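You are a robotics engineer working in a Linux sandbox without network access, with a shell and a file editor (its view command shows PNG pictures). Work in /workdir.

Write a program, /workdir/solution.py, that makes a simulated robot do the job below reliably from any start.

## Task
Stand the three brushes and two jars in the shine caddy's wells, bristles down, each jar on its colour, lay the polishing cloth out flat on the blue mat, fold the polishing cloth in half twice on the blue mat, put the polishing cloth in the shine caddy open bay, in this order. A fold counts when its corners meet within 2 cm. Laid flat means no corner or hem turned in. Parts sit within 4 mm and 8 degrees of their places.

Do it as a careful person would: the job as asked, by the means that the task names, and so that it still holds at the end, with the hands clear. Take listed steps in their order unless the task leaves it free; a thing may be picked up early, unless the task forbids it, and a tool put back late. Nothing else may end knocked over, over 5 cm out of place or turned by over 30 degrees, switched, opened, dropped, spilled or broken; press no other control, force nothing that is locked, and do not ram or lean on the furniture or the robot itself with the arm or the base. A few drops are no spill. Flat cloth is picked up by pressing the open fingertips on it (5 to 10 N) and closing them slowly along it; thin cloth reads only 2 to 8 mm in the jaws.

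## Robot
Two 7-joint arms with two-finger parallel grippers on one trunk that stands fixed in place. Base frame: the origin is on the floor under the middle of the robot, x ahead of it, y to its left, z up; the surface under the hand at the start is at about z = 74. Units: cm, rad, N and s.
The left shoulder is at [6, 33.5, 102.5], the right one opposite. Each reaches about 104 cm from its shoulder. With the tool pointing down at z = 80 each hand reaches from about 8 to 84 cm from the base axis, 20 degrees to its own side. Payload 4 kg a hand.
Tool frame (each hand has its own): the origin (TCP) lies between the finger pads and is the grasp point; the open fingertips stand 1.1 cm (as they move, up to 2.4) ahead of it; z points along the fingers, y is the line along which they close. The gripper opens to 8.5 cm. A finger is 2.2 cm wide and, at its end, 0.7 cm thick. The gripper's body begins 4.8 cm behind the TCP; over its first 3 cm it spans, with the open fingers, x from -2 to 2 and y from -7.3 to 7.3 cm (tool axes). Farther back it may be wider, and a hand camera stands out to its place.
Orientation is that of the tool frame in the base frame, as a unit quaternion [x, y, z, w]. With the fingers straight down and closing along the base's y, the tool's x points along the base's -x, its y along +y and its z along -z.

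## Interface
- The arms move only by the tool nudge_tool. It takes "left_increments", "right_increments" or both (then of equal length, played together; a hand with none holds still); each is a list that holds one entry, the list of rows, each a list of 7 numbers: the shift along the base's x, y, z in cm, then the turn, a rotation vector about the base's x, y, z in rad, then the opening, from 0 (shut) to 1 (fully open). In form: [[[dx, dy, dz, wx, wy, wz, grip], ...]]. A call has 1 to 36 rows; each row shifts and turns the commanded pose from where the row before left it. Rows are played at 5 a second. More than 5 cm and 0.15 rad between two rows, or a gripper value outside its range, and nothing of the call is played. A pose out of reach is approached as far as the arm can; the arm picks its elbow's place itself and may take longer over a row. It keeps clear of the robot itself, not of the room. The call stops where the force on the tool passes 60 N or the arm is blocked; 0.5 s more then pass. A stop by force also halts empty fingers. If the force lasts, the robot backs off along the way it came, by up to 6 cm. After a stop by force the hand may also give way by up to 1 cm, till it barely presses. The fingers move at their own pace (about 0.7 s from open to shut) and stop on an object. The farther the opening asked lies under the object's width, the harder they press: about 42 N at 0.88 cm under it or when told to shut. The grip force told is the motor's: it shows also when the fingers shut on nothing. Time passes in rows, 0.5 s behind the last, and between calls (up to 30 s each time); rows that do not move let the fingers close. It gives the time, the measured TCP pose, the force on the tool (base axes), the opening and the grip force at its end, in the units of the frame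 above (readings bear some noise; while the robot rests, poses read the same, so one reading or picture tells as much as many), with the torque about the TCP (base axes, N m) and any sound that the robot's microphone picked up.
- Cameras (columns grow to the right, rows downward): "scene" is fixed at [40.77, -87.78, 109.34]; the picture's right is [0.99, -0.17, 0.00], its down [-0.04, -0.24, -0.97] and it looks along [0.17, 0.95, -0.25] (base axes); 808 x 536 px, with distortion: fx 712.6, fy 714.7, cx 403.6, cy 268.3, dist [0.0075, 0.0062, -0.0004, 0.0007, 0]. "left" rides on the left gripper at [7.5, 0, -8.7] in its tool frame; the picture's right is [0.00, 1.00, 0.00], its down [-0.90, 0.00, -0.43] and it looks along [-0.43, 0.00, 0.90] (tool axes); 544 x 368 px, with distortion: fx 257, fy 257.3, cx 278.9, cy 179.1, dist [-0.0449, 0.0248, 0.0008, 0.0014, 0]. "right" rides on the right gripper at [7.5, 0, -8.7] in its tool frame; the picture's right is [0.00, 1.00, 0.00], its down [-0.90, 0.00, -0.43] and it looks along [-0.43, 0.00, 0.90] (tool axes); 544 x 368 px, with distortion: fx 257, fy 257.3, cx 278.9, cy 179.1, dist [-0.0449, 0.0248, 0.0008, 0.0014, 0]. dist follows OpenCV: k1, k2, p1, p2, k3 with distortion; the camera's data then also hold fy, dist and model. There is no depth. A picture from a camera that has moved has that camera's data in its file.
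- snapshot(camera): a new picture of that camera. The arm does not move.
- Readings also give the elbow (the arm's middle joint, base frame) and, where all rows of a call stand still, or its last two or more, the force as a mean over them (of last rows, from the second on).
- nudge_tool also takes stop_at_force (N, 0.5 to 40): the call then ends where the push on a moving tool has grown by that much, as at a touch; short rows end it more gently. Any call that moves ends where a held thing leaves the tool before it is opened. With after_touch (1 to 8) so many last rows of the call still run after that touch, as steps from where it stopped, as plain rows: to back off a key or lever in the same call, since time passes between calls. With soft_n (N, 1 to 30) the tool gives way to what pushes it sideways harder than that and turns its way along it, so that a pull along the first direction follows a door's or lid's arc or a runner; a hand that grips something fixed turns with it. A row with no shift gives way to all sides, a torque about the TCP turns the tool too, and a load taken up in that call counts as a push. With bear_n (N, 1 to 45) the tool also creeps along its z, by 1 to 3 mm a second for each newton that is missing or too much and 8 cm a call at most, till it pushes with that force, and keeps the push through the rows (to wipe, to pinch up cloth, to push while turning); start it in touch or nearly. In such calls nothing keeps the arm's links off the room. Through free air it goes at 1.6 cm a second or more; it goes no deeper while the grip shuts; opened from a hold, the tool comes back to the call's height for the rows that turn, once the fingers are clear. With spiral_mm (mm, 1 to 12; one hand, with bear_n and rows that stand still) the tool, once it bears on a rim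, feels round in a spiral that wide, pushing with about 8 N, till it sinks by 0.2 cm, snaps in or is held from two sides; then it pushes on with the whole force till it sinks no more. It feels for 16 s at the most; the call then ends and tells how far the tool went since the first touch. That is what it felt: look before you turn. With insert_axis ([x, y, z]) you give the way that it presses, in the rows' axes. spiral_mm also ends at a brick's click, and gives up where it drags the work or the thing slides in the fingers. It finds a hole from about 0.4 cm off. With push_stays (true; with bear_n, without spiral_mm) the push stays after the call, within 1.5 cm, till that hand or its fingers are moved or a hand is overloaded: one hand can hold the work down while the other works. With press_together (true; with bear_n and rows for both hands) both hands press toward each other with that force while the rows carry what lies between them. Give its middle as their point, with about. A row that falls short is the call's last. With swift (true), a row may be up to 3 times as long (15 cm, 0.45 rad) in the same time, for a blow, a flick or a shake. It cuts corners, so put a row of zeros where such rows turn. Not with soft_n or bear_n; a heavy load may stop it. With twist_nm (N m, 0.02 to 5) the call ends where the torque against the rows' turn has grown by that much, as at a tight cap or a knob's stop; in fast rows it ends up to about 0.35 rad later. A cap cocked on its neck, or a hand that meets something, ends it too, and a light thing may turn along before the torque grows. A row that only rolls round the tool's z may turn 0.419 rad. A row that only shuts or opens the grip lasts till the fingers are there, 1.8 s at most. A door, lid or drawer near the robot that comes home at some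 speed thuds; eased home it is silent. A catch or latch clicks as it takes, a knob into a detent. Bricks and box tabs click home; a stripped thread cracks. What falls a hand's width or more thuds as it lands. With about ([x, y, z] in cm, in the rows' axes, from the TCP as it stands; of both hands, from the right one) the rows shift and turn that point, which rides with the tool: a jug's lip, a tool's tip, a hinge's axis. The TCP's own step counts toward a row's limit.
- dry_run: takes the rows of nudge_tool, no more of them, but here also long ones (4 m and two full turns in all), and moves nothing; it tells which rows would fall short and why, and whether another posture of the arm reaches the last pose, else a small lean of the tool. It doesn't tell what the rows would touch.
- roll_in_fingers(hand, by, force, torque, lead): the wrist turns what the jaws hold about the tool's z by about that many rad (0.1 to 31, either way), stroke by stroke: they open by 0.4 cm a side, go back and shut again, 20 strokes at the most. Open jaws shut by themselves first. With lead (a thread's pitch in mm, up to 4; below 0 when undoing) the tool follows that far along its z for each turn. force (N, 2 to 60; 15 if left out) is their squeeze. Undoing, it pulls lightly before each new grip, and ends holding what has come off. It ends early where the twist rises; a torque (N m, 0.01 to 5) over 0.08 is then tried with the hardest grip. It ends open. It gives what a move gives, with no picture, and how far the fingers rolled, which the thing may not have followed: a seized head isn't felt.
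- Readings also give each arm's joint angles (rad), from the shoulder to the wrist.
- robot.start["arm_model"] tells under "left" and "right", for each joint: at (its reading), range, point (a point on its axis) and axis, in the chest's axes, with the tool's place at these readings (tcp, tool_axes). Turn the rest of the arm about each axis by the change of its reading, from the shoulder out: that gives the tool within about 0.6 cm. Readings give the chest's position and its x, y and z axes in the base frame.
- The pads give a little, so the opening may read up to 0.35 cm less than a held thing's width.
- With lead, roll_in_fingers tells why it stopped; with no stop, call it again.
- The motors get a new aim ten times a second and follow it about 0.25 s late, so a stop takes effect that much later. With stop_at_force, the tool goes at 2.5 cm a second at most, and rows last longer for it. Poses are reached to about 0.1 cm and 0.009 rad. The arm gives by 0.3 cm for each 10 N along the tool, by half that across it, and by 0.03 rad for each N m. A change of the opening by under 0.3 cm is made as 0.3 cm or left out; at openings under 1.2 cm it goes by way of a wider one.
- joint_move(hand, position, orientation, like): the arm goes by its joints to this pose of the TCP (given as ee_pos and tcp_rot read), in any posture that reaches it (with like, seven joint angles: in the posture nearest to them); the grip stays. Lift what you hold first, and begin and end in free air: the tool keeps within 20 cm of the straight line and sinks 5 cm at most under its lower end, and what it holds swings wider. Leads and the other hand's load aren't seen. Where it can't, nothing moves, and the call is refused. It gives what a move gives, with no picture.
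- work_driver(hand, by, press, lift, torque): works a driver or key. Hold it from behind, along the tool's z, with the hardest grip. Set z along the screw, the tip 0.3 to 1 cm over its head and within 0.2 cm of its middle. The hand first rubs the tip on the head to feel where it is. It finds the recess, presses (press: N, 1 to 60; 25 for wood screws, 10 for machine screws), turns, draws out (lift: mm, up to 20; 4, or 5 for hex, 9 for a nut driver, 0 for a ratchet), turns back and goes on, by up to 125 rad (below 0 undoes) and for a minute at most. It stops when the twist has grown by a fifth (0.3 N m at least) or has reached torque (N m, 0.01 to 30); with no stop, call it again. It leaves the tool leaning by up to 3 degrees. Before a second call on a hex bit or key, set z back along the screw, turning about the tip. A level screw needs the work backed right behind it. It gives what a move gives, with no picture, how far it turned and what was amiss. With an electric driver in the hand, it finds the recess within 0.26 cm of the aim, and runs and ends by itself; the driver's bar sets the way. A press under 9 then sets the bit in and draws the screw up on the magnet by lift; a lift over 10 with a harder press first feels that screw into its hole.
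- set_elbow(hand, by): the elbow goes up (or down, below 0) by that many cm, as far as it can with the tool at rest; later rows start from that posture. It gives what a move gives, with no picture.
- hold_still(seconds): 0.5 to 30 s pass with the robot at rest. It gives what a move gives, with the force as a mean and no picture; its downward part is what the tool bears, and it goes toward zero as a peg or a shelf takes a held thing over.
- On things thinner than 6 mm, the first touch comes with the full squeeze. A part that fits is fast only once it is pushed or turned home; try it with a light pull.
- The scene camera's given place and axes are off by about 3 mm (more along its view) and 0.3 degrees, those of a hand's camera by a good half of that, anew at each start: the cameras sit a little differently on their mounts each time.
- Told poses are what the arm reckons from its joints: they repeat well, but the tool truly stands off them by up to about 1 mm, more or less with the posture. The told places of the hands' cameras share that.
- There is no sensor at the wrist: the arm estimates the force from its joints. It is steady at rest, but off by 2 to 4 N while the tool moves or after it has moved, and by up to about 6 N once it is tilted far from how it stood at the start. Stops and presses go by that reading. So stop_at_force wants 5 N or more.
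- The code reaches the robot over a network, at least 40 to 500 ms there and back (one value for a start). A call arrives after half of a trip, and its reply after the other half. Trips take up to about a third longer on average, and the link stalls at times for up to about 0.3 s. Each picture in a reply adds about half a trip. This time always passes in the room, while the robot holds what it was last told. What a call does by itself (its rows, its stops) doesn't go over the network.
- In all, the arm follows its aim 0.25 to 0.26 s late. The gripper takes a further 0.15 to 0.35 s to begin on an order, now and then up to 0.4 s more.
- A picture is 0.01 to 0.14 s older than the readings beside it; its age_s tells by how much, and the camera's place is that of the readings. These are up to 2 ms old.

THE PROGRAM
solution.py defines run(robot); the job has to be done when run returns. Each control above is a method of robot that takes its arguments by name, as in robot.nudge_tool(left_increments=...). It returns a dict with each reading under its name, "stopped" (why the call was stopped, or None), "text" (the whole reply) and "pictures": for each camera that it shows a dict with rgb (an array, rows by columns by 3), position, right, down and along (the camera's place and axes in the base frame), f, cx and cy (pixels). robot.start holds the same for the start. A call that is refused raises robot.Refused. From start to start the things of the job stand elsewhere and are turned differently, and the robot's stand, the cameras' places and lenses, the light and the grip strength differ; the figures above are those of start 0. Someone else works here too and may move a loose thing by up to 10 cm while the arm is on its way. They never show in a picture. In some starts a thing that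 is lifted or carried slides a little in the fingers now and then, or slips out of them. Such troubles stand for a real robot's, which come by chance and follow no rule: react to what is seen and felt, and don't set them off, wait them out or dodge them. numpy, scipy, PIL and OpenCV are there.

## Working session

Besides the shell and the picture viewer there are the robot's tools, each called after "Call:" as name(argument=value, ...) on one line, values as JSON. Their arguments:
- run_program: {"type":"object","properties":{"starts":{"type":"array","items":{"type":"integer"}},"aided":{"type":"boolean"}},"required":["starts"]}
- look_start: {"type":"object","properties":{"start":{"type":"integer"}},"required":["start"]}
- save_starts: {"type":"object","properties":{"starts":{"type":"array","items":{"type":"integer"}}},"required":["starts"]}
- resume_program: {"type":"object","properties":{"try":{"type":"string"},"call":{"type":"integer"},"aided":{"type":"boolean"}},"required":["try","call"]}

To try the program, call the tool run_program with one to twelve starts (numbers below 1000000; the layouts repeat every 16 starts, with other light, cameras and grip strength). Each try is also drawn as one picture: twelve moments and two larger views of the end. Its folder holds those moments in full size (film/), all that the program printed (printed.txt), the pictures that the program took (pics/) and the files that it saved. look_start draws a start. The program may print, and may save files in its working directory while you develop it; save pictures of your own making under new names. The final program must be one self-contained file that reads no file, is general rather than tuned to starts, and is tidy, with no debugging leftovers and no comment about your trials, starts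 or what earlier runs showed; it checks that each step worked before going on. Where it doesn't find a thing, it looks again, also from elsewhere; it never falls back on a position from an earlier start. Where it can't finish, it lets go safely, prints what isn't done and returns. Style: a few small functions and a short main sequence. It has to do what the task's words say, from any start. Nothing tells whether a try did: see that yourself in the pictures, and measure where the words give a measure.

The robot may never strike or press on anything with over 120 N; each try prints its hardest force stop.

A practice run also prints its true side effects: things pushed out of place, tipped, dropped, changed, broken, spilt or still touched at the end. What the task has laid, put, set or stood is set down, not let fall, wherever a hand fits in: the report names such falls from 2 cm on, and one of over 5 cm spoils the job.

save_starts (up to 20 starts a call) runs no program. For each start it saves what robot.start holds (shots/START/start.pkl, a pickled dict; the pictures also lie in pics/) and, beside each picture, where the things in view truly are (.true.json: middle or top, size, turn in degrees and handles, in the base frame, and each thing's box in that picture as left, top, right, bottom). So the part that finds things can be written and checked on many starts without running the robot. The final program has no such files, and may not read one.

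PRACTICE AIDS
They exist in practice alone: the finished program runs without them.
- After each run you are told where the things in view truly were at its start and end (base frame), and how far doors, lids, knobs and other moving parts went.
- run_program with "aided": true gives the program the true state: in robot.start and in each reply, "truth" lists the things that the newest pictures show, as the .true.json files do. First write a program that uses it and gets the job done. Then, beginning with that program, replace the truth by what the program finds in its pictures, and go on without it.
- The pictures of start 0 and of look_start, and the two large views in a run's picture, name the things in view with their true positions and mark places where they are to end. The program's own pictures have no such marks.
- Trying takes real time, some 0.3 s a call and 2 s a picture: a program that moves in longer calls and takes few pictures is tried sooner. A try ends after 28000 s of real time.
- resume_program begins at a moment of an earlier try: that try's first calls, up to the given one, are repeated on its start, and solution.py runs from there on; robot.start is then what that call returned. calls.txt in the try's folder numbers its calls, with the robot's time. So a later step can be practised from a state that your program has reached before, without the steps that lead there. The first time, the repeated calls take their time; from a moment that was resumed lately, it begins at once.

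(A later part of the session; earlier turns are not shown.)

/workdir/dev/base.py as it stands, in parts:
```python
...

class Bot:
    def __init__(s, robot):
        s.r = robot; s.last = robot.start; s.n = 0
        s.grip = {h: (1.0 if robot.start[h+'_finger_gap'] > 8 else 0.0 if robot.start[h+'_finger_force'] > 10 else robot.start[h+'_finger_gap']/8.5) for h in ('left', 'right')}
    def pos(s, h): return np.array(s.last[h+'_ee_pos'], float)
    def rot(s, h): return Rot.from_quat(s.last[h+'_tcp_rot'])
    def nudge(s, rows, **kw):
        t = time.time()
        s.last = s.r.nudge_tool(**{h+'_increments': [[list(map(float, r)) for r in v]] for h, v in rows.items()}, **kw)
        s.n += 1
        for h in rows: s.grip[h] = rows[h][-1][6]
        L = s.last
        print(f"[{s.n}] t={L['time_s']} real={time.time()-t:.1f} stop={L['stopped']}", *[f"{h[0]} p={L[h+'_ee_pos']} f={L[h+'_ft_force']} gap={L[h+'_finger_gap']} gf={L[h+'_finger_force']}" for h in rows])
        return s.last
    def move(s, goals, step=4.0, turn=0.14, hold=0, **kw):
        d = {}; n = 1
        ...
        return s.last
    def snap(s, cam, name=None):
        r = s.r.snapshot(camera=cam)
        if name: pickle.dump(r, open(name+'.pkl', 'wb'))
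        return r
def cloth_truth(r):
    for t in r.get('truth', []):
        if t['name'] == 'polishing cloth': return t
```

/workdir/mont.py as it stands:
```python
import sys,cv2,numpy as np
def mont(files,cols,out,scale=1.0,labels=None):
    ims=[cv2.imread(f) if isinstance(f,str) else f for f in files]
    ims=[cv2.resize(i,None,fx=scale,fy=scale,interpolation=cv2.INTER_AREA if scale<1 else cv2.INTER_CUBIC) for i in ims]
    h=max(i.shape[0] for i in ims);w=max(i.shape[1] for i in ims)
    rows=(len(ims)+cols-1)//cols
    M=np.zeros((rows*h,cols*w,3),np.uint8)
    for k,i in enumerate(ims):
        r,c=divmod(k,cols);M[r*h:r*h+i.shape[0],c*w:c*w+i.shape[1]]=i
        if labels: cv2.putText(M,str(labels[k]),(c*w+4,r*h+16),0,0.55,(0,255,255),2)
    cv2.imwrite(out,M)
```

Call:
run_program(starts=[2], aided=true)

```text
start 2: the program ran to its end; ended at 18 s after 13 calls; force stops 0; side effects: none; picture: runs/003_start2/film.png
truly, at the start (base frame, cm): black cream jar middle [65.2, -23.6, 76.9], turned 0.0 degrees; brown cream jar middle [57.4, -23.6, 76.9], turned 0.0 degrees; dauber brush middle [71.8, -23.3, 78.7], turned -90.0 degrees; dauber brush middle [71.8, -31.3, 78.7], turned -90.0 degrees; shine brush middle [61.2, -31.3, 76.8], turned 0.0 degrees; polishing cloth middle [73.6, -4.6, 76.1], its own corners [[69.5, 3.0, 74.6], [65.0, -3.8, 74.2], [78.8, -6.6, 74.2], [82.2, 3.2, 74.3]], 26% lying open; blue mat top [70.8, 3.0, 74.1], turned -90.0 degrees; shine caddy open bay top [64.3, -27.3, 74.8], turned 0.0 degrees; thumb nut middle [55.8, -41.2, 74.7], turned -90.0 degrees; spacer middle [55.8, -46.8, 75.7], turned -90.0 degrees; thumb nut middle [62.0, -41.2, 74.7], turned -90.0 degrees; spacer middle [62.0, -46.8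, 75.7], turned -90.0 degrees; navy cream jar middle [57.3, 26.3, 76.1], turned -90.0 degrees; thumb nut middle [68.2, -41.2, 74.7], turned -90.0 degrees; shine caddy middle [71.0, -27.3, 75.4], turned 0.0 degrees; suede brush middle [68.3, 26.3, 76.0], turned -2.0 degrees
truly, at the end (base frame, cm): black cream jar middle [65.2, -23.6, 76.9], turned 0.0 degrees; brown cream jar middle [57.4, -23.6, 76.9], turned 0.0 degrees; dauber brush middle [71.8, -23.3, 78.7], turned -90.0 degrees; dauber brush middle [71.8, -31.3, 78.7], turned -90.0 degrees; shine brush middle [61.2, -31.3, 76.8], turned 0.0 degrees; polishing cloth middle [73.6, -4.6, 76.1], its own corners [[69.5, 3.0, 74.6], [65.0, -3.8, 74.2], [78.8, -6.6, 74.2], [82.2, 3.2, 74.3]], 26% lying open; blue mat top [70.8, 3.0, 74.1], turned -90.0 degrees; shine caddy open bay top [64.3, -27.3, 74.8], turned 0.0 degrees; shiny stud middle [95.4, 4.8, 90.8], turned -90.0 degrees; thumb nut middle [55.8, -41.2, 74.7], turned -90.0 degrees; thumb nut middle [62.0, -41.2, 74.7], turned -90.0 degrees; spacer middle [55.8, -46.8, 75.7], turned -90.0 degrees; spacer middle [62.0, -46.8, 75.7], turned -90.0 degrees; suede brush middle [68.3, 26.3, 76.0], turned -2.0 degrees; thumb nut middle [68.2, -41.2, 74.7], turned -90.0 degrees; spacer middle [68.2, -46.8, 75.7], turned -90.0 degrees
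6, -4.6, 76.1], 'corners': [[68.8, -9.4, 76.8], [81.9, -12.0, 75.0], [82.2, 3.2, 74.3], [68.4, 2.4, 74.8]], 'top_z': 80.7, 'own_corners': [[69.5, 3.0, 74.6], [65.0, -3.8, 74.2], [78.8, -6.6, 74.2], [82.2, 3.2, 74.3]], 'lies_open': 0.26}, {'name': 'blue mat', 'top': [70.8, 3.0, 74.1], 'size': [36.0, 37.0], 'yaw': -90.0}, {'name': 'shine caddy open bay', 'top': [64.3, -27.3, 74.8], 'size': [21.3, 16.8], 'yaw': 0.0}, {'name': 'shine caddy', 'centre': [71.0, -27.3, 75.4], 'size': [36.0, 18.2, 2.8], 'yaw': 0.0, 'tilt': 0, 'foot_top_z': [74.0, 76.8]}, {'name': 'thumb nut', 'centre': [68.2, -41.2, 74.7], 'size': [3.0, 3.0, 1.4], 'yaw': -90.0, 'tilt': 0, 'foot_top_z': [74.0, 75.4]}, {'name': 'thumb nut', 'centre': [62.0, -41.2, 74.7], 'size': [3.0, 3.0, 1.4], 'yaw': -90.0, 'tilt': 0, 'foot_top_z': [74.0, 75.4]}, {'name': 'thumb nut', 'centre': [74.4, -41.2, 74.7], 'size': [3.0, 3.0, 1.4], 'yaw': -90.0, 'tilt': 0, 'foot_top_z': [74.0, 75.4]}, {'name': 'thumb nut', 'centre': [55.8, -41.2, 74.7], 'size': [3.0, 3.0, 1.4], 'yaw': -90.0, 'tilt': 0, 'foot_top_z': [74.0, 75.4]}, {'name': 'spacer', 'centre': [68.2, -46.8, 75.7], 'size': [2.2, 2.2, 3.4], 'yaw': -90.0, 'tilt': 0, 'foot_top_z': [74.0, 77.4]}, {'name': 'spacer', 'centre': [62.0, -46.8, 75.7], 'size': [2.2, 2.2, 3.4], 'yaw': -90.0, 'tilt': 0, 'foot_top_z': [74.0, 77.4]}, {'name': 'spacer', 'centre': [74.4, -46.8, 75.7], 'size': [2.2, 2.2, 3.4], 'yaw': -90.0, 'tilt': 0, 'foot_top_z': [74.0, 77.4]}]}
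[]
0.7079465389251709 dict_keys(['stopped', 'text', 'taken', 'truth', 'pictures']) taken
[2] t=5.7 real=1.9 stop=None r p=[68.55, -27.01, 95.02] f=[-1.4, 0.7, 0.1] gap=8.51 gf=0.1 l p=[67.07, 7.5, 99.98] f=[-0.5, 1.9, 0.0] gap=0.0 gf=26.8
[3] t=7.9 real=1.4 stop=None r p=[71.21, -26.99, 93.26] f=[-2.1, -0.7, 0.1] gap=8.51 gf=0.0 l p=[67.34, 7.12, 99.73] f=[-0.8, 1.5, -0.8] gap=8.48 gf=0.1
[4] t=10.7 real=1.3 stop=None r p=[54.86, -35.04, 99.92] f=[1.9, -0.4, 1.2] gap=8.51 gf=0.1
[5] t=13.8 real=2.9 stop=None l p=[69.86, 2.48, 89.54] f=[-1.3, 0.9, 0.6] gap=5.08 gf=0.1
[6] t=16.3 real=2.0 stop=None l p=[69.85, 2.48, 89.51] f=[-1.4, 1.0, 0.7] gap=0.0 gf=28.7
[7] t=17.8 real=1.5 stop=None l p=[69.7, 2.57, 90.58] f=[-1.5, 0.2, 0.6] gap=0.0 gf=28.6
{'name': 'polishing cloth', 'centre': [73.6, -4.6, 76.1], 'corners': [[68.8, -9.4, 76.8], [81.9, -12.0, 75.0], [82.2, 3.2, 74.3], [68.4, 2.4, 74.8]], 'top_z': 80.7, 'own_corners': [[69.5, 3.0, 74.6], [65.0, -3.8, 74.2], [78.8, -6.6, 74.2], [82.2, 3.2, 74.3]], 'lies_open': 0.26}
```

```bash
ls -R /workdir/runs | tail -60
```

```text
003_start2

/workdir/runs/002_start2:
pics

/workdir/runs/002_start2/pics:
000_left.json
000_left.png
000_right.json
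000_right.png
000_scene.json
000_scene.png

/workdir/runs/003_start2:
a.pkl
b.pkl
c.pkl
calls.txt
d.pkl
e.pkl
f.pkl
film
film.png
pics
printed.txt
solution.py

/workdir/runs/003_start2/film:
00_0s.png
01_0s.png
02_6s.png
03_6s.png
04_6s.png
05_14s.png
06_14s.png
07_18s.png
08_18s.png
09_18s.png
10_18s.png
11_18s.png

/workdir/runs/003_start2/pics:
000_left.json
000_left.png
000_right.json
000_right.png
000_scene.json
000_scene.png
002_right.json
002_right.png
005_right.json
005_right.png
006_left.json
006_left.png
008_right.json
008_right.png
009_left.json
009_left.png
015_scene.json
015_scene.png
```

```bash
cd /workdir/runs/003_start2; cut -c1-1800 printed.txt; cat calls.txt | cut -c1-300
```

```text
['Refused', 'start']
[1] t=2.6 real=1.9 stop=None r p=[65.96, -27.01, 94.96] f=[-2.9, 1.4, 1.4] gap=8.51 gf=0.1 l p=[65.96, 8.01, 100.02] f=[-1.1, 1.4, -0.3] gap=8.51 gf=0.1
{'stopped': None, 'text': "time_s: 2.6\nleft_ee_pos: [65.96, 8.01, 100.02]\nleft_tcp_rot: [0.0, 1.0, 0.0, -0.002]\nleft_ft_force: [-1.1, 1.4, -0.3]\nleft_moment: [-0.22, -0.21, 0.04]\nleft_finger_gap: 8.51\nleft_finger_force: 0.1\nleft_joint angles: [0.311, 0.953, -0.351, 0.522, 0.284, 1.693, 2.656]\nleft_elbow: [38.68, 23.11, 127.0]\nright_ee_pos: [65.96, -27.01, 94.96]\nright_tcp_rot: [0.001, 1.0, 0.0, 0.001]\nright_ft_force: [-2.9, 1.4, 1.4]\nright_moment: [-0.22, -0.45, -0.02]\nright_finger_gap: 8.51\nright_finger_force: 0.1\nright_joint angles: [-0.3, 1.025, -1.178, 0.981, 0.909, 1.587, 2.566]\nright_elbow: [39.8, -44.38, 124.9]\nleft joints allow a turn about the tool's z of: [0.349, -5.934]\nright joints allow a turn about the tool's z of: [6.283, -0.524]\nchest position: [-0.0, -0.01, 102.47]\nchest axes: [[1.0, 0.0, 0.0], [0.0, 1.0, 0.0], [0.0, 0.0, 1.0]]", 'time_s': 2.6, 'left_ee_pos': [65.96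, 8.01, 100.02], 'left_tcp_rot': [0.0, 1.0, 0.0, -0.002], 'left_ft_force': [-1.1, 1.4, -0.3], 'left_moment': [-0.22, -0.21, 0.04], 'left_finger_gap': 8.51, 'left_finger_force': 0.1, 'left_joint angles': [0.311, 0.953, -0.351, 0.522, 0.284, 1.693, 2.656], 'left_elbow': [38.68, 23.11, 127.0], 'right_ee_pos': [65.96, -27.01, 94.96], 'right_tcp_rot': [0.001, 1.0, 0.0, 0.001], 'right_ft_force': [-2.9, 1.4, 1.4], 'right_moment': [-0.22, -0.45, -0.02], 'right_finger_gap': 8.51, 'right_finger_force': 0.1, 'right_joint angles': [-0.3, 1.025, -1.178, 0.981, 0.909, 1.587, 2.566], 'right_elbow': [39.8, -44.38, 124.9], "left joints allow a turn about the tool's z of": [0.349, -5.934], "right joints allow a turn about the tool's z of": [6.283, -0.524], 'chest position': [-0.0, -0.01, 102.47], 'chest axes': [[1.0, 0.0, 0.0], [0.0, 1.0, 0.0], [0.0, 0.0, 1.0]], 'truth': [{'name': 'black cr
[]
0.7079465389251709 dict_keys(['stopped', 'text', 'taken', 'truth', 'pictures']) taken
[2] t=5.7 real=1.9 stop=None r p=[68.55, -27.01, 95.02] f=[-1.4, 0.7, 0.1] gap=8.51 gf=0.1 l p=[67.07, 7.5, 99.98] f=[-0.5, 1.9, 0.0] gap=0.0 gf=26.8
[3] t=7.9 real=1.4 stop=None r p=[71.21, -26.99, 93.26] f=[-2.1, -0.7, 0.1] gap=8.51 gf=0.0 l p=[67.34, 7.12, 99.73] f=[-0.8, 1.5, -0.8] gap=8.48 gf=0.1
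[4] t=10.7 real=1.3 stop=None r p=[54.86, -35.04, 99.92] f=[1.9, -0.4, 1.2] gap=8.51 gf=0.1
[5] t=13.8 real=2.9 stop=None l p=[69.86, 2.48, 89.54] f=[-1.3, 0.9, 0.6] gap=5.08 gf=0.1
[6] t=16.3 real=2.0 stop=None l p=[69.85, 2.48, 89.51] f=[-1.4, 1.0, 0.7] gap=0.0 gf=28.7
[7] t=17.8 real=1.5 stop=None l p=[69.7, 2.57, 90.58] f=[-1.5, 0.2, 0.6] gap=0.0 gf=28.6
{'name': 'polishing cloth', 'centre': [73.6, -4.6, 76.1], 'corners': [[68.8, -9.4, 76.8], [81.9, -12.0, 75.0], [82.2, 3.2, 74.3], [68.4, 2.4, 74.8]], 'top_z': 80.7, 'own_corners': [[69.5, 3.0, 74.6], [65.0, -3.8, 74.2], [78.8, -6.6, 74.2], [82.2, 3.2, 74.3]], 'lies_open': 0.26}
1 2.6 s nudge_tool
2 2.9 s snapshot
3 5.7 s nudge_tool
4 5.9 s snapshot
5 6.3 s snapshot
6 7.9 s nudge_tool
7 8.1 s snapshot
8 8.5 s snapshot
9 10.7 s nudge_tool
10 13.8 s nudge_tool
11 16.3 s nudge_tool
12 17.8 s nudge_tool
13 18.1 s snapshot
```

View /workdir/runs/003_start2/film.png

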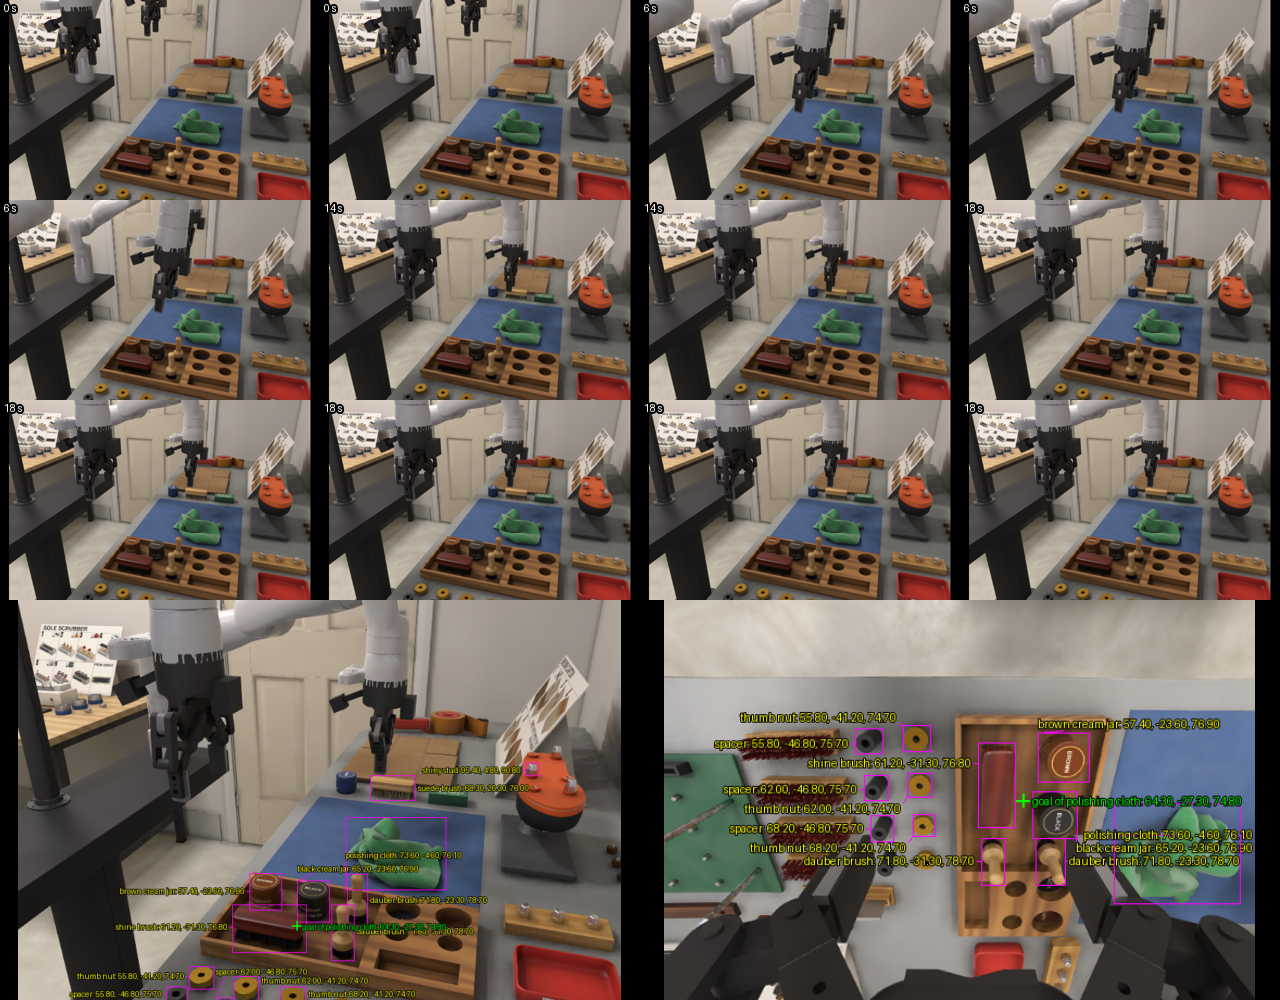

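```bash
cd /workdir; python3 - <<'E'
s=open('dev/base.py').read()
s=s.replace("class Bot:",'''FLIP = Rot.from_quat([1, 0, 0, 0])
def aim(yaw=0.0, lean=0.0, spin=0.0):
    "degrees"
    return Rot.from_euler('z', yaw, degrees=True) * Rot.from_euler('y', -lean, degrees=True) * Rot.from_euler('z', spin, degrees=True) * FLIP
SH = {'left': np.array([6, 33.5, 102.5]), 'right': np.array([6, -33.5, 102.5])}
def reach(h, p, R):
    return np.linalg.norm(np.array(p) - 30.95 * R.apply([0, 0, 1]) - SH[h])

class Bot:''')
s=s.replace("    def snap(s","""    def flip(s):
        s.nudge({'left': [[0,0,0,0,0,np.pi/8,1]]*8, 'right': [[0,0,0,0,0,-np.pi/8,1]]*8})
    def snap(s""")
s=s.replace("        return s.last\n    def move","""        extra=[l for l in L['text'].split('\\n') if not l.startswith(('time_s','left_','right_','chest','left joints','right joints'))]
        if extra: print('   ', extra)
        return s.last
    def move""")
open('dev/base.py','w').write(s)
E
cat > dev/e1.py <<'E'
def run(robot):
    b = Bot(robot)
    b.flip()
    print(b.last['text'])
    b.move({'right': ([68,-27,95], aim(0,25)), 'left': ([72,3,100], aim(-15,25))})
    print(b.last['text'])
    b.snap('right','a'); b.snap('left','b'); b.snap('scene','s')
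    b.move({'right': ([83,-27,86], aim(0,35),1), 'left': ([74,-3,88], aim(-15,25),1)})
    b.snap('right','c'); b.snap('left','d'); b.snap('scene','s2')
    b.move({'right': ([75,-35,100], aim(0,25),1)})
    b.move({'left': ([69.5,2.5,82], aim(-15,20),0.5)})
    b.snap('left','e')
    b.move({'left': ([69.5,2.5,74], aim(-15,20),0.5)},stop_at_force=6)
    b.snap('left','f')
    b.nudge({'left':[[0,0,0,0,0,0,g] for g in np.linspace(0.5,0,8)]+[[0]*7]*3},bear_n=6)
    b.snap('left','g')
    r=b.move({'left': ([72,3,115],aim(-15,45),0)},hold=4)
    print(cloth_truth(b.snap('scene','h')))
    b.snap('left','i')
    b.move({'right': ([65,-22,100], aim(60,60),1)})
    print(cloth_truth(b.snap('right','j')))
E
cat dev/base.py dev/e1.py > solution.py
```

```text
(no output)
```

Call:
run_program(starts=[2], aided=true)

```text
start 2: the program ran to its end; ended at 34 s after 21 calls; force stops 0; side effects: polishing cloth is still touched; picture: runs/004_start2/film.png
truly, at the start (base frame, cm): black cream jar middle [65.2, -23.6, 76.9], turned 0.0 degrees; brown cream jar middle [57.4, -23.6, 76.9], turned 0.0 degrees; dauber brush middle [71.8, -23.3, 78.7], turned -90.0 degrees; dauber brush middle [71.8, -31.3, 78.7], turned -90.0 degrees; shine brush middle [61.2, -31.3, 76.8], turned 0.0 degrees; polishing cloth middle [73.6, -4.6, 76.1], its own corners [[69.5, 3.0, 74.6], [65.0, -3.8, 74.2], [78.8, -6.6, 74.2], [82.2, 3.2, 74.3]], 26% lying open; blue mat top [70.8, 3.0, 74.1], turned -90.0 degrees; shine caddy open bay top [64.3, -27.3, 74.8], turned 0.0 degrees; thumb nut middle [55.8, -41.2, 74.7], turned -90.0 degrees; spacer middle [55.8, -46.8, 75.7], turned -90.0 degrees; thumb nut middle [62.0, -41.2, 74.7], turned -90.0 degrees; spacer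 middle [62.0, -46.8, 75.7], turned -90.0 degrees; navy cream jar middle [57.3, 26.3, 76.1], turned -90.0 degrees; thumb nut middle [68.2, -41.2, 74.7], turned -90.0 degrees; shine caddy middle [71.0, -27.3, 75.4], turned 0.0 degrees; suede brush middle [68.3, 26.3, 76.0], turned -2.0 degrees
truly, at the end (base frame, cm): black cream jar middle [65.2, -23.6, 76.9], turned 0.0 degrees; brown cream jar middle [57.4, -23.6, 76.9], turned 0.0 degrees; dauber brush middle [71.8, -23.3, 78.7], turned -90.0 degrees; dauber brush middle [71.8, -31.3, 78.7], turned -90.0 degrees; shine brush middle [61.2, -31.3, 76.8], turned 0.0 degrees; polishing cloth middle [73.1, 2.5, 91.4], its own corners [[70.8, 3.9, 112.3], [71.5, 7.4, 80.4], [72.3, -0.7, 74.2], [69.7, 9.4, 90.6]], 12% lying open; shine caddy open bay top [64.3, -27.3, 74.8], turned 0.0 degrees; shine caddy middle [71.0, -27.3, 75.4], turned 0.0 degrees; thumb nut middle [62.0, -41.2, 74.7], turned -90.0 degrees; thumb nut middle [68.2, -41.2, 74.7], turned -90.0 degrees; thumb nut middle [55.8, -41.2, 74.7], turned -90.0 degrees; thumb nut middle [74.4, -41.2, 74.7], turned -90.0 degrees; shiny stud middle [95.4, 4.8, 90.8], turned -90.0 degrees; spacer middle [62.0, -46.8, 75.7], turned -90.0 degrees; spacer middle [68.2, -46.8, 75.7], turned -90.0 degrees; spacer middle [55.8, -46.8, 75.7], turned -90.0 degrees
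.5, 1.0] gap=8.51 gf=0.1 l p=[72.0, 3.02, 100.04] f=[-0.2, 1.5, -0.6] gap=8.51 gf=0.0
time_s: 5.4
left_ee_pos: [72.0, 3.02, 100.04]
left_tcp_rot: [0.968, -0.129, 0.213, 0.027]
left_ft_force: [-0.2, 1.5, -0.6]
left_moment: [-0.2, -0.11, -0.03]
left_finger_gap: 8.51
left_finger_force: 0.0
left_joint angles: [0.806, 0.838, 0.845, 1.005, -0.654, 1.084, 0.161]
left_elbow: [28.4, 10.68, 130.29]
right_ee_pos: [68.02, -27.05, 94.9]
right_tcp_rot: [0.977, 0.001, 0.212, 0.001]
right_ft_force: [-0.4, 0.5, 1.0]
right_moment: [-0.24, -0.06, -0.24]
right_finger_gap: 8.51
right_finger_force: 0.1
right_joint angles: [0.578, 0.632, 0.759, 1.546, -0.63, 0.742, 0.38]
right_elbow: [27.51, -19.8, 136.22]
left joints allow a turn about the tool's z of: [3.491, -3.316]
right joints allow a turn about the tool's z of: [3.84, -3.84]
chest position: [-0.0, -0.01, 102.47]
chest axes: [[1.0, 0.0, 0.0], [0.0, 1.0, 0.0], [0.0, 0.0, 1.0]]
[3] t=8.3 real=2.3 stop=None r p=[83.0, -26.92, 86.16] f=[-0.3, 0.3, 1.0] gap=8.51 gf=0.1 l p=[73.99, -2.95, 87.99] f=[-0.1, 1.9, 1.2] gap=8.51 gf=0.1
[4] t=11.3 real=1.8 stop=None r p=[74.96, -35.04, 99.86] f=[0.7, -0.2, 0.0] gap=8.51 gf=0.1
[5] t=13.1 real=2.2 stop=None l p=[69.51, 2.54, 82.04] f=[0.1, 1.1, 0.1] gap=4.29 gf=0.0
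[6] t=16.9 real=7.8 stop=stopped in row 3 (left hand): the force on the tool changed by as much as was asked; the commanded pose now lies on the row's line, as far along as the tool got l p=[69.59, 2.55, 76.72] f=[-1.4, 0.5, 0.9] gap=4.29 gf=0.2
    ["stopped in row 3 (left hand): the force on the tool changed by as much as was asked; the commanded pose now lies on the row's line, as far along as the tool got"]
[7] t=26.1 real=28.4 stop=None l p=[69.71, 2.09, 76.9] f=[-1.1, -0.9, 6.6] gap=0.53 gf=4.1
[8] t=30.0 real=11.0 stop=None l p=[71.95, 3.39, 114.48] f=[1.1, 2.0, -1.1] gap=0.13 gf=34.7
{'name': 'polishing cloth', 'centre': [73.2, 2.3, 91.4], 'corners': [[75.2, -4.4, 80.3], [78.7, 2.5, 86.6], [70.5, 9.5, 90.5], [67.0, 1.4, 75.8]], 'top_z': 112.6, 'own_corners': [[70.9, 4.1, 112.3], [72.3, 7.1, 80.4], [72.5, -0.7, 74.2], [70.5, 9.5, 90.5]], 'lies_open': 0.12}
[9] t=33.4 real=6.5 stop=None r p=[65.02, -21.97, 100.01] f=[-3.0, 0.1, 1.0] gap=8.51 gf=0.1
{'name': 'polishing cloth', 'centre': [73.0, 2.5, 91.4], 'corners': [[75.7, -3.7, 80.2], [78.5, 3.4, 86.6], [69.8, 9.5, 90.6], [66.7, 0.8, 75.8]], 'top_z': 112.6, 'own_corners': [[70.8, 4.0, 112.3], [71.5, 7.4, 80.5], [72.3, -0.7, 74.2], [69.8, 9.5, 90.6]], 'lies_open': 0.12}
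```

```bash
cd /workdir; R=$(ls -d runs/* | tail -1); cat $R/printed.txt | cut -c1-500; ls $R/pics; python3 -c "
from mont import *
import glob
f=sorted(glob.glob('$R/pics/*.png'))[3:]
f=[x for x in f if 'scene' not in x]
mont(f,3,'v/a.png',1.0,[x[-14:] for x in f])
f=sorted(glob.glob('$R/pics/*scene.png'))
mont(f,2,'v/b.png',1.0,[x[-14:] for x in f])
"
```

```text
[1] t=3.5 real=3.7 stop=None l p=[53.99, 6.29, 106.84] f=[-0.3, 1.6, 0.7] gap=8.51 gf=0.0 r p=[46.53, -28.06, 103.09] f=[-0.3, 1.7, 1.4] gap=8.51 gf=0.0
time_s: 3.5
left_ee_pos: [53.99, 6.29, 106.84]
left_tcp_rot: [1.0, 0.002, 0.0, 0.0]
left_ft_force: [-0.3, 1.6, 0.7]
left_moment: [-0.29, -0.11, 0.11]
left_finger_gap: 8.51
left_finger_force: 0.0
left_joint angles: [0.911, 0.688, 0.935, 0.99, -0.539, 1.681, -0.171]
left_elbow: [23.2, 12.1, 134.7]
right_ee_pos: [46.53, -28.06, 103.09]
right_tcp_rot: [1.0, -0.004, 0.001, 0.0]
right_ft_force: [-0.3, 1.7, 1.4]
right_moment: [-0.28, -0.22, -0.17]
right_finger_gap: 8.51
right_finger_force: 0.0
right_joint angles: [0.813, 0.337, 0.955, 1.632, -0.283, 1.318, 0.176]
right_elbow: [16.48, -23.11, 142.0]
left joints allow a turn about the tool's z of: [3.491, -3.142]
right joints allow a turn about the tool's z of: [4.014, -3.142]
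chest position: [-0.0, -0.01, 102.47]
chest axes: [[1.0, 0.0, 0.0], [0.0, 1.0, 0.0], [0.0, 0.0, 1.0]]
[2] t=5.4 real=2.1 stop=None r p=[68.02, -27.05, 94.9] f=[-0.4, 0.5, 1.0] gap=8.51 gf=0.1 l p=[72.0, 3.02, 100.04] f=[-0.2, 1.5, -0.6] gap=8.51 gf=0.0
time_s: 5.4
left_ee_pos: [72.0, 3.02, 100.04]
left_tcp_rot: [0.968, -0.129, 0.213, 0.027]
left_ft_force: [-0.2, 1.5, -0.6]
left_moment: [-0.2, -0.11, -0.03]
left_finger_gap: 8.51
left_finger_force: 0.0
left_joint angles: [0.806, 0.838, 0.845, 1.005, -0.654, 1.084, 0.161]
left_elbow: [28.4, 10.68, 130.29]
right_ee_pos: [68.02, -27.05, 94.9]
right_tcp_rot: [0.977, 0.001, 0.212, 0.001]
right_ft_force: [-0.4, 0.5, 1.0]
right_moment: [-0.24, -0.06, -0.24]
right_finger_gap: 8.51
right_finger_force: 0.1
right_joint angles: [0.578, 0.632, 0.759, 1.546, -0.63, 0.742, 0.38]
right_elbow: [27.51, -19.8, 136.22]
left joints allow a turn about the tool's z of: [3.491, -3.316]
right joints allow a turn about the tool's z of: [3.84, -3.84]
chest position: [-0.0, -0.01, 102.47]
chest axes: [[1.0, 0.0, 0.0], [0.0, 1.0, 0.0], [0.0, 0.0, 1.0]]
[3] t=8.3 real=2.3 stop=None r p=[83.0, -26.92, 86.16] f=[-0.3, 0.3, 1.0] gap=8.51 gf=0.1 l p=[73.99, -2.95, 87.99] f=[-0.1, 1.9, 1.2] gap=8.51 gf=0.1
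[4] t=11.3 real=1.8 stop=None r p=[74.96, -35.04, 99.86] f=[0.7, -0.2, 0.0] gap=8.51 gf=0.1
[5] t=13.1 real=2.2 stop=None l p=[69.51, 2.54, 82.04] f=[0.1, 1.1, 0.1] gap=4.29 gf=0.0
[6] t=16.9 real=7.8 stop=stopped in row 3 (left hand): the force on the tool changed by as much as was asked; the commanded pose now lies on the row's line, as far along as the tool got l p=[69.59, 2.55, 76.72] f=[-1.4, 0.5, 0.9] gap=4.29 gf=0.2
    ["stopped in row 3 (left hand): the force on the tool changed by as much as was asked; the commanded pose now lies on the row's line, as far along as the tool got"]
[7] t=26.1 real=28.4 stop=None l p=[69.71, 2.09, 76.9] f=[-1.1, -0.9, 6.6] gap=0.53 gf=4.1
[8] t=30.0 real=11.0 stop=None l p=[71.95, 3.39, 114.48] f=[1.1, 2.0, -1.1] gap=0.13 gf=34.7
{'name': 'polishing cloth', 'centre': [73.2, 2.3, 91.4], 'corners': [[75.2, -4.4, 80.3], [78.7, 2.5, 86.6], [70.5, 9.5, 90.5], [67.0, 1.4, 75.8]], 'top_z': 112.6, 'own_corners': [[70.9, 4.1, 112.3], [72.3, 7.1, 80.4], [72.5, -0.7, 74.2], [70.5, 9.5, 90.5]], 'lies_open': 0.12}
[9] t=33.4 real=6.5 stop=None r p=[65.02, -21.97, 100.01] f=[-3.0, 0.1, 1.0] gap=8.51 gf=0.1
{'name': 'polishing cloth', 'centre': [73.0, 2.5, 91.4], 'corners': [[75.7, -3.7, 80.2], [78.5, 3.4, 86.6], [69.8, 9.5, 90.6], [66.7, 0.8, 75.8]], 'top_z': 112.6, 'own_corners': [[70.8, 4.0, 112.3], [71.5, 7.4, 80.5], [72.3, -0.7, 74.2], [69.8, 9.5, 90.6]], 'lies_open': 0.12}
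000_left.json
000_left.png
000_right.json
000_right.png
000_scene.json
000_scene.png
004_right.json
004_right.png
005_left.json
005_left.png
006_scene.json
006_scene.png
008_right.json
008_right.png
009_left.json
009_left.png
010_scene.json
010_scene.png
013_left.json
013_left.png
016_left.json
016_left.png
019_left.json
019_left.png
021_scene.json
021_scene.png
022_left.json
022_left.png
024_right.json
024_right.png
```

View /workdir/v/a.png

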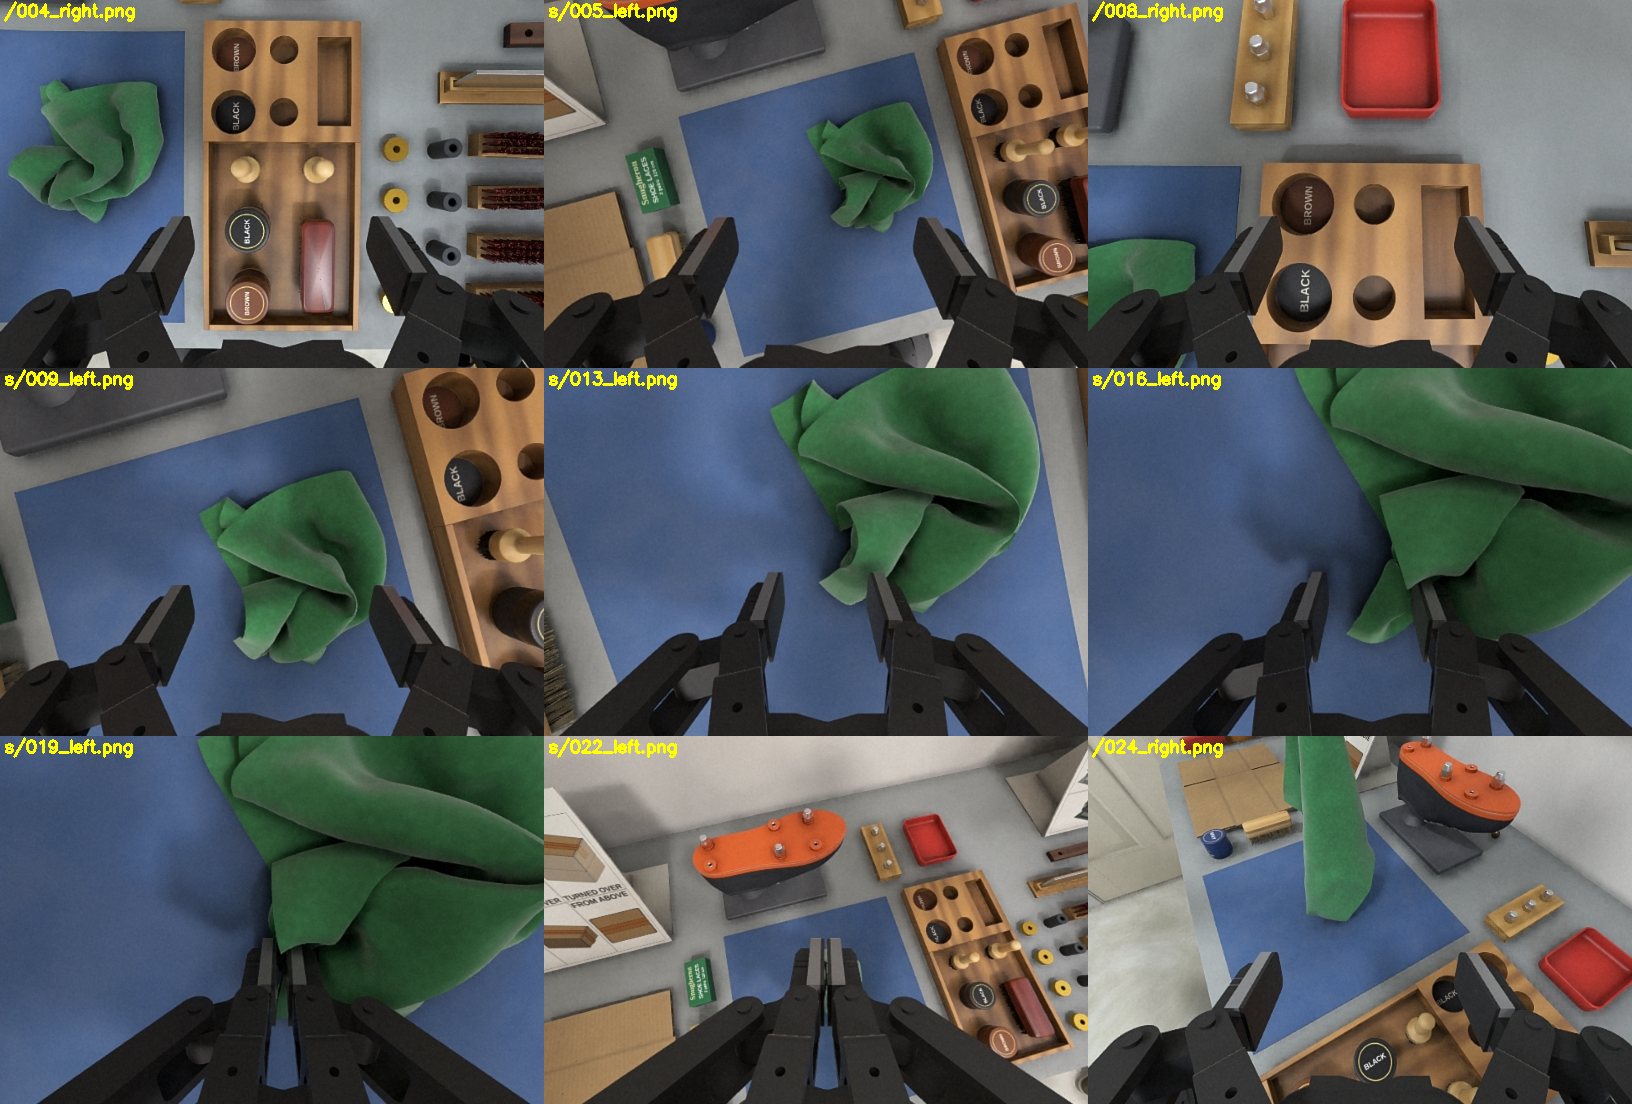

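View /workdir/v/b.png

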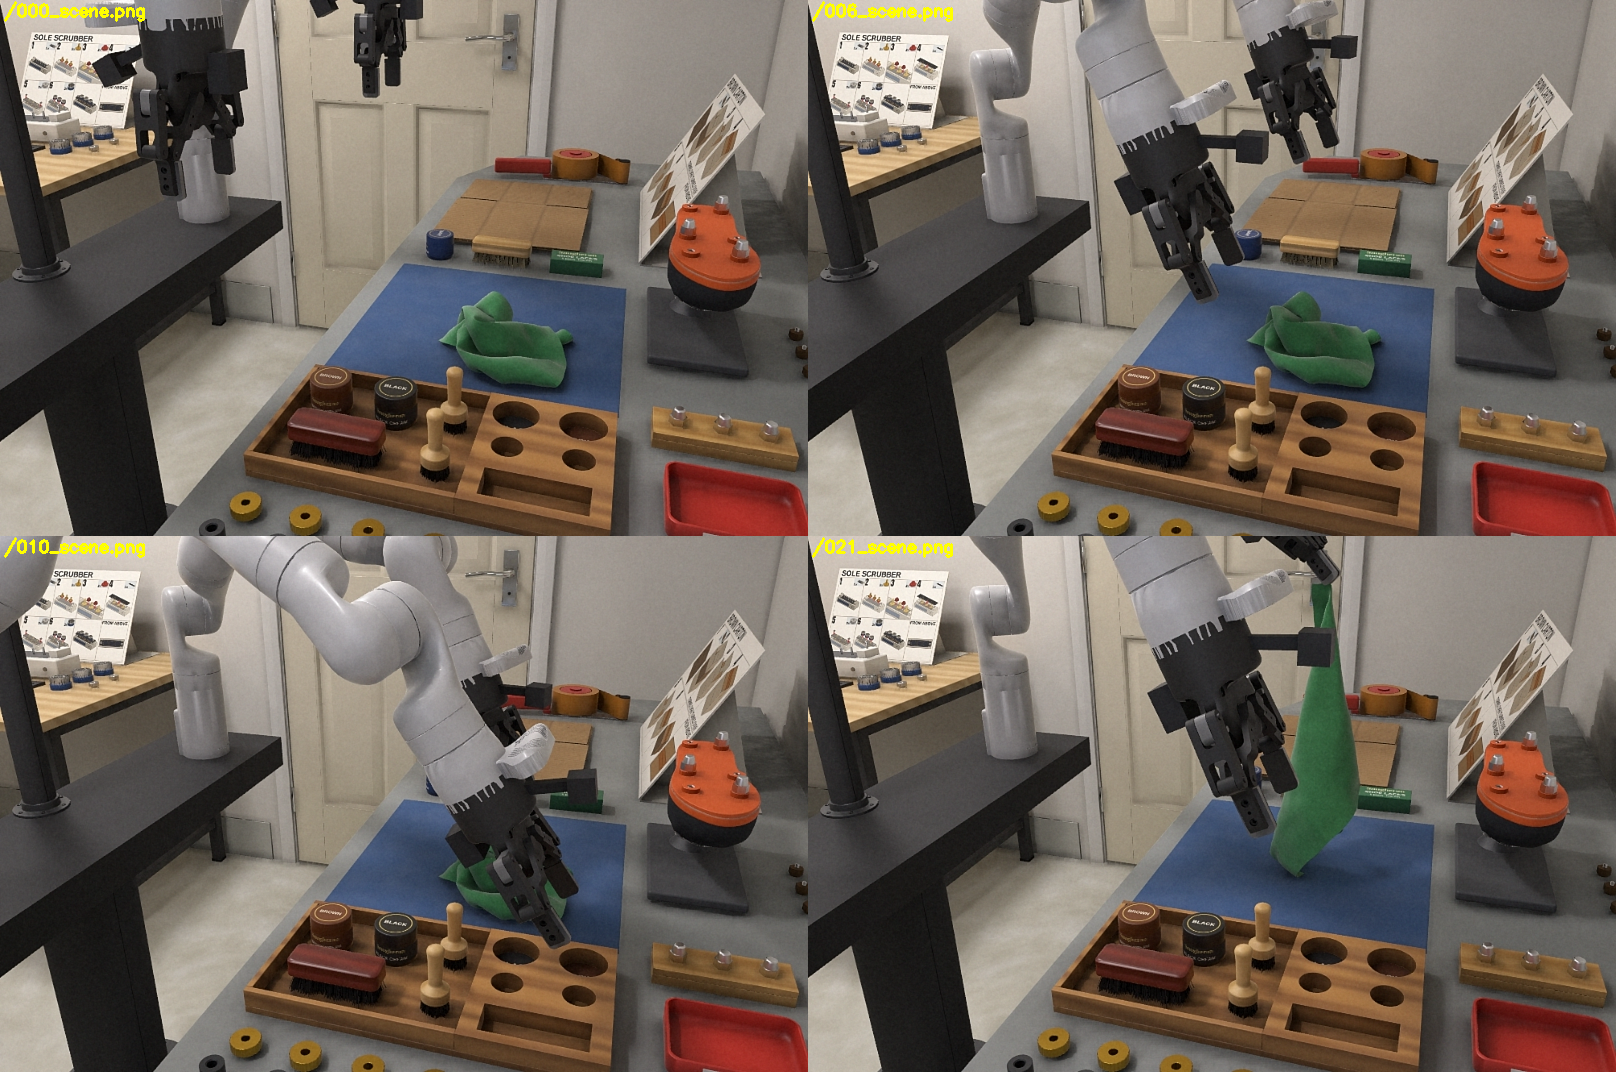

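```bash
cd /workdir; which gcc cc g++ clang rustc go; python3 -c "
import importlib
for m in ['numba','mujoco','torch','sklearn','skimage','matplotlib','scipy','cv2']:
    try: print(m, importlib.import_module(m).__version__)
    except Exception as e: print(m,'no')
"
cat > show.py <<'E'
import sys,glob,os
from mont import *
R=sys.argv[1] if len(sys.argv)>1 and sys.argv[1]!='-' else sorted(glob.glob('runs/*'))[-1]
if not os.path.isdir(R): R=glob.glob(f'runs/{int(R):03d}_*')[0]
lo=int(sys.argv[2]) if len(sys.argv)>2 else 1
hi=int(sys.argv[3]) if len(sys.argv)>3 else 99999
f=[x for x in sorted(glob.glob(R+'/pics/*.png'),key=lambda x:int(os.path.basename(x).split('_')[0])) if lo<=int(os.path.basename(x).split('_')[0])<=hi]
ims=[cv2.resize(cv2.imread(x),(544,368),interpolation=cv2.INTER_AREA) for x in f]
cols=3 if len(f)<=9 else 4
mont(ims,cols,sys.argv[4] if len(sys.argv)>4 else 'v/a.png',1.0 if len(f)<=6 else 0.8 if len(f)<=12 else 0.7,[os.path.basename(x)[:-4] for x in f])
print(R,len(f))
E
cat >> dev/base.py <<'E'

MATZ = 74.1
def ext(gap): return 2.4 - 1.3 * (gap / 8.5) ** 2
def tcp_for(tip, R, gap):
    "TCP such that the lowest fingertip edge lies at tip"
    x, z = R.apply([1, 0, 0]), R.apply([0, 0, 1])
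    k = -1.1 * np.clip(x[2] / 0.15, -1, 1)
    return np.array(tip, float) - ext(gap) * z - k * x
def lean_for(h, tip, yaw, lo=0):
    for lean in range(lo, 60, 2):
        R = aim(yaw, lean)
        if reach(h, tcp_for(tip, R, 4) + [0, 0, 3], R) < 71.5: return lean
    return None
def pinch(b, h, xy, R, gap=4.0, steps=4, press=0.1):
    p = tcp_for([*xy, MATZ], R, gap)
    b.move({h: (p + [0, 0, 8], R, gap / 8.5)})
    b.move({h: (p + [0, 0, 1.2], R, gap / 8.5)})
    b.move({h: (p - [0, 0, 1], R, gap / 8.5)}, step=0.3, stop_at_force=5)
    print('   touch dz', b.pos(h)[2] - p[2])
    z = R.apply([0, 0, 1]); rows = []
    gs = list(np.linspace(gap, 0, steps + 1))
    for a, c in zip(gs, gs[1:]):
        rows.append([*(-(ext(c) - ext(a)) * z - [0, 0, press / steps]), 0, 0, 0, c / 8.5])
    b.nudge({h: rows + [[0] * 7] * 2})
def corners(b, cam='scene', name=None):
    t = cloth_truth(b.snap(cam, name))
    if t is None: print('   no truth'); return None
    c = np.array(t['own_corners']); print('   ', cam, c.tolist(), t['lies_open'], t['top_z'], 'edges', np.linalg.norm(c - np.roll(c, -1, 0), axis=1).round(1))
    return c
E
cat > dev/e1.py <<'E'
def run(robot):
    b = Bot(robot)
    c = np.array(cloth_truth(robot.start)['own_corners']); m = c.mean(0)
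    ym = [t for t in robot.start['truth'] if t['name']=='blue mat'][0]['top'][1]
    b.flip()
    b.move({'right': ([55,ym-35,100], aim(0,15)), 'left': ([70,ym-2,92], aim(-15,25))})
    b.snap('left')
    u = (m-c[0])[:2]; u/=np.linalg.norm(u)
    yaw=np.degrees(np.arctan2(u[1],u[0]))
    pinch(b,'left',c[0,:2]+2*u,aim(yaw,10))
    b.snap('left')
    b.move({'left': ([68,ym-6,118],aim(-30,45),0)},hold=2)
    corners(b)
    b.move({'left': ([64,ym+18,95],aim(-60,30),0)},step=3)
    b.move({'right': ([64,ym-8,92],aim(45,20),1)})
    c=corners(b,'right'); corners(b)
    u = (b.pos('left')-c[2])[:2]; u/=np.linalg.norm(u)
    yaw=np.degrees(np.arctan2(u[1],u[0]))
    pinch(b,'right',c[2,:2]+2.0*u,aim(yaw,10))
    b.snap('right')
    b.move({'left': ([66,ym+19,105],aim(-60,45),0),'right': ([66,ym-19,105],aim(60,45),0)},step=3,hold=2)
    corners(b); b.snap('left'); b.snap('right')
E
cat dev/base.py dev/e1.py > solution.py
```

```text
numba no
mujoco 3.10.0
torch no
sklearn no
skimage no
matplotlib no
scipy 1.16.1
cv2 4.12.0
which: no gcc in (/usr/local/sbin:/usr/local/bin:/usr/sbin:/usr/bin:/sbin:/bin)
which: no cc in (/usr/local/sbin:/usr/local/bin:/usr/sbin:/usr/bin:/sbin:/bin)
which: no g++ in (/usr/local/sbin:/usr/local/bin:/usr/sbin:/usr/bin:/sbin:/bin)
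which: no clang in (/usr/local/sbin:/usr/local/bin:/usr/sbin:/usr/bin:/sbin:/bin)
which: no rustc in (/usr/local/sbin:/usr/local/bin:/usr/sbin:/usr/bin:/sbin:/bin)
which: no go in (/usr/local/sbin:/usr/local/bin:/usr/sbin:/usr/bin:/sbin:/bin)
```

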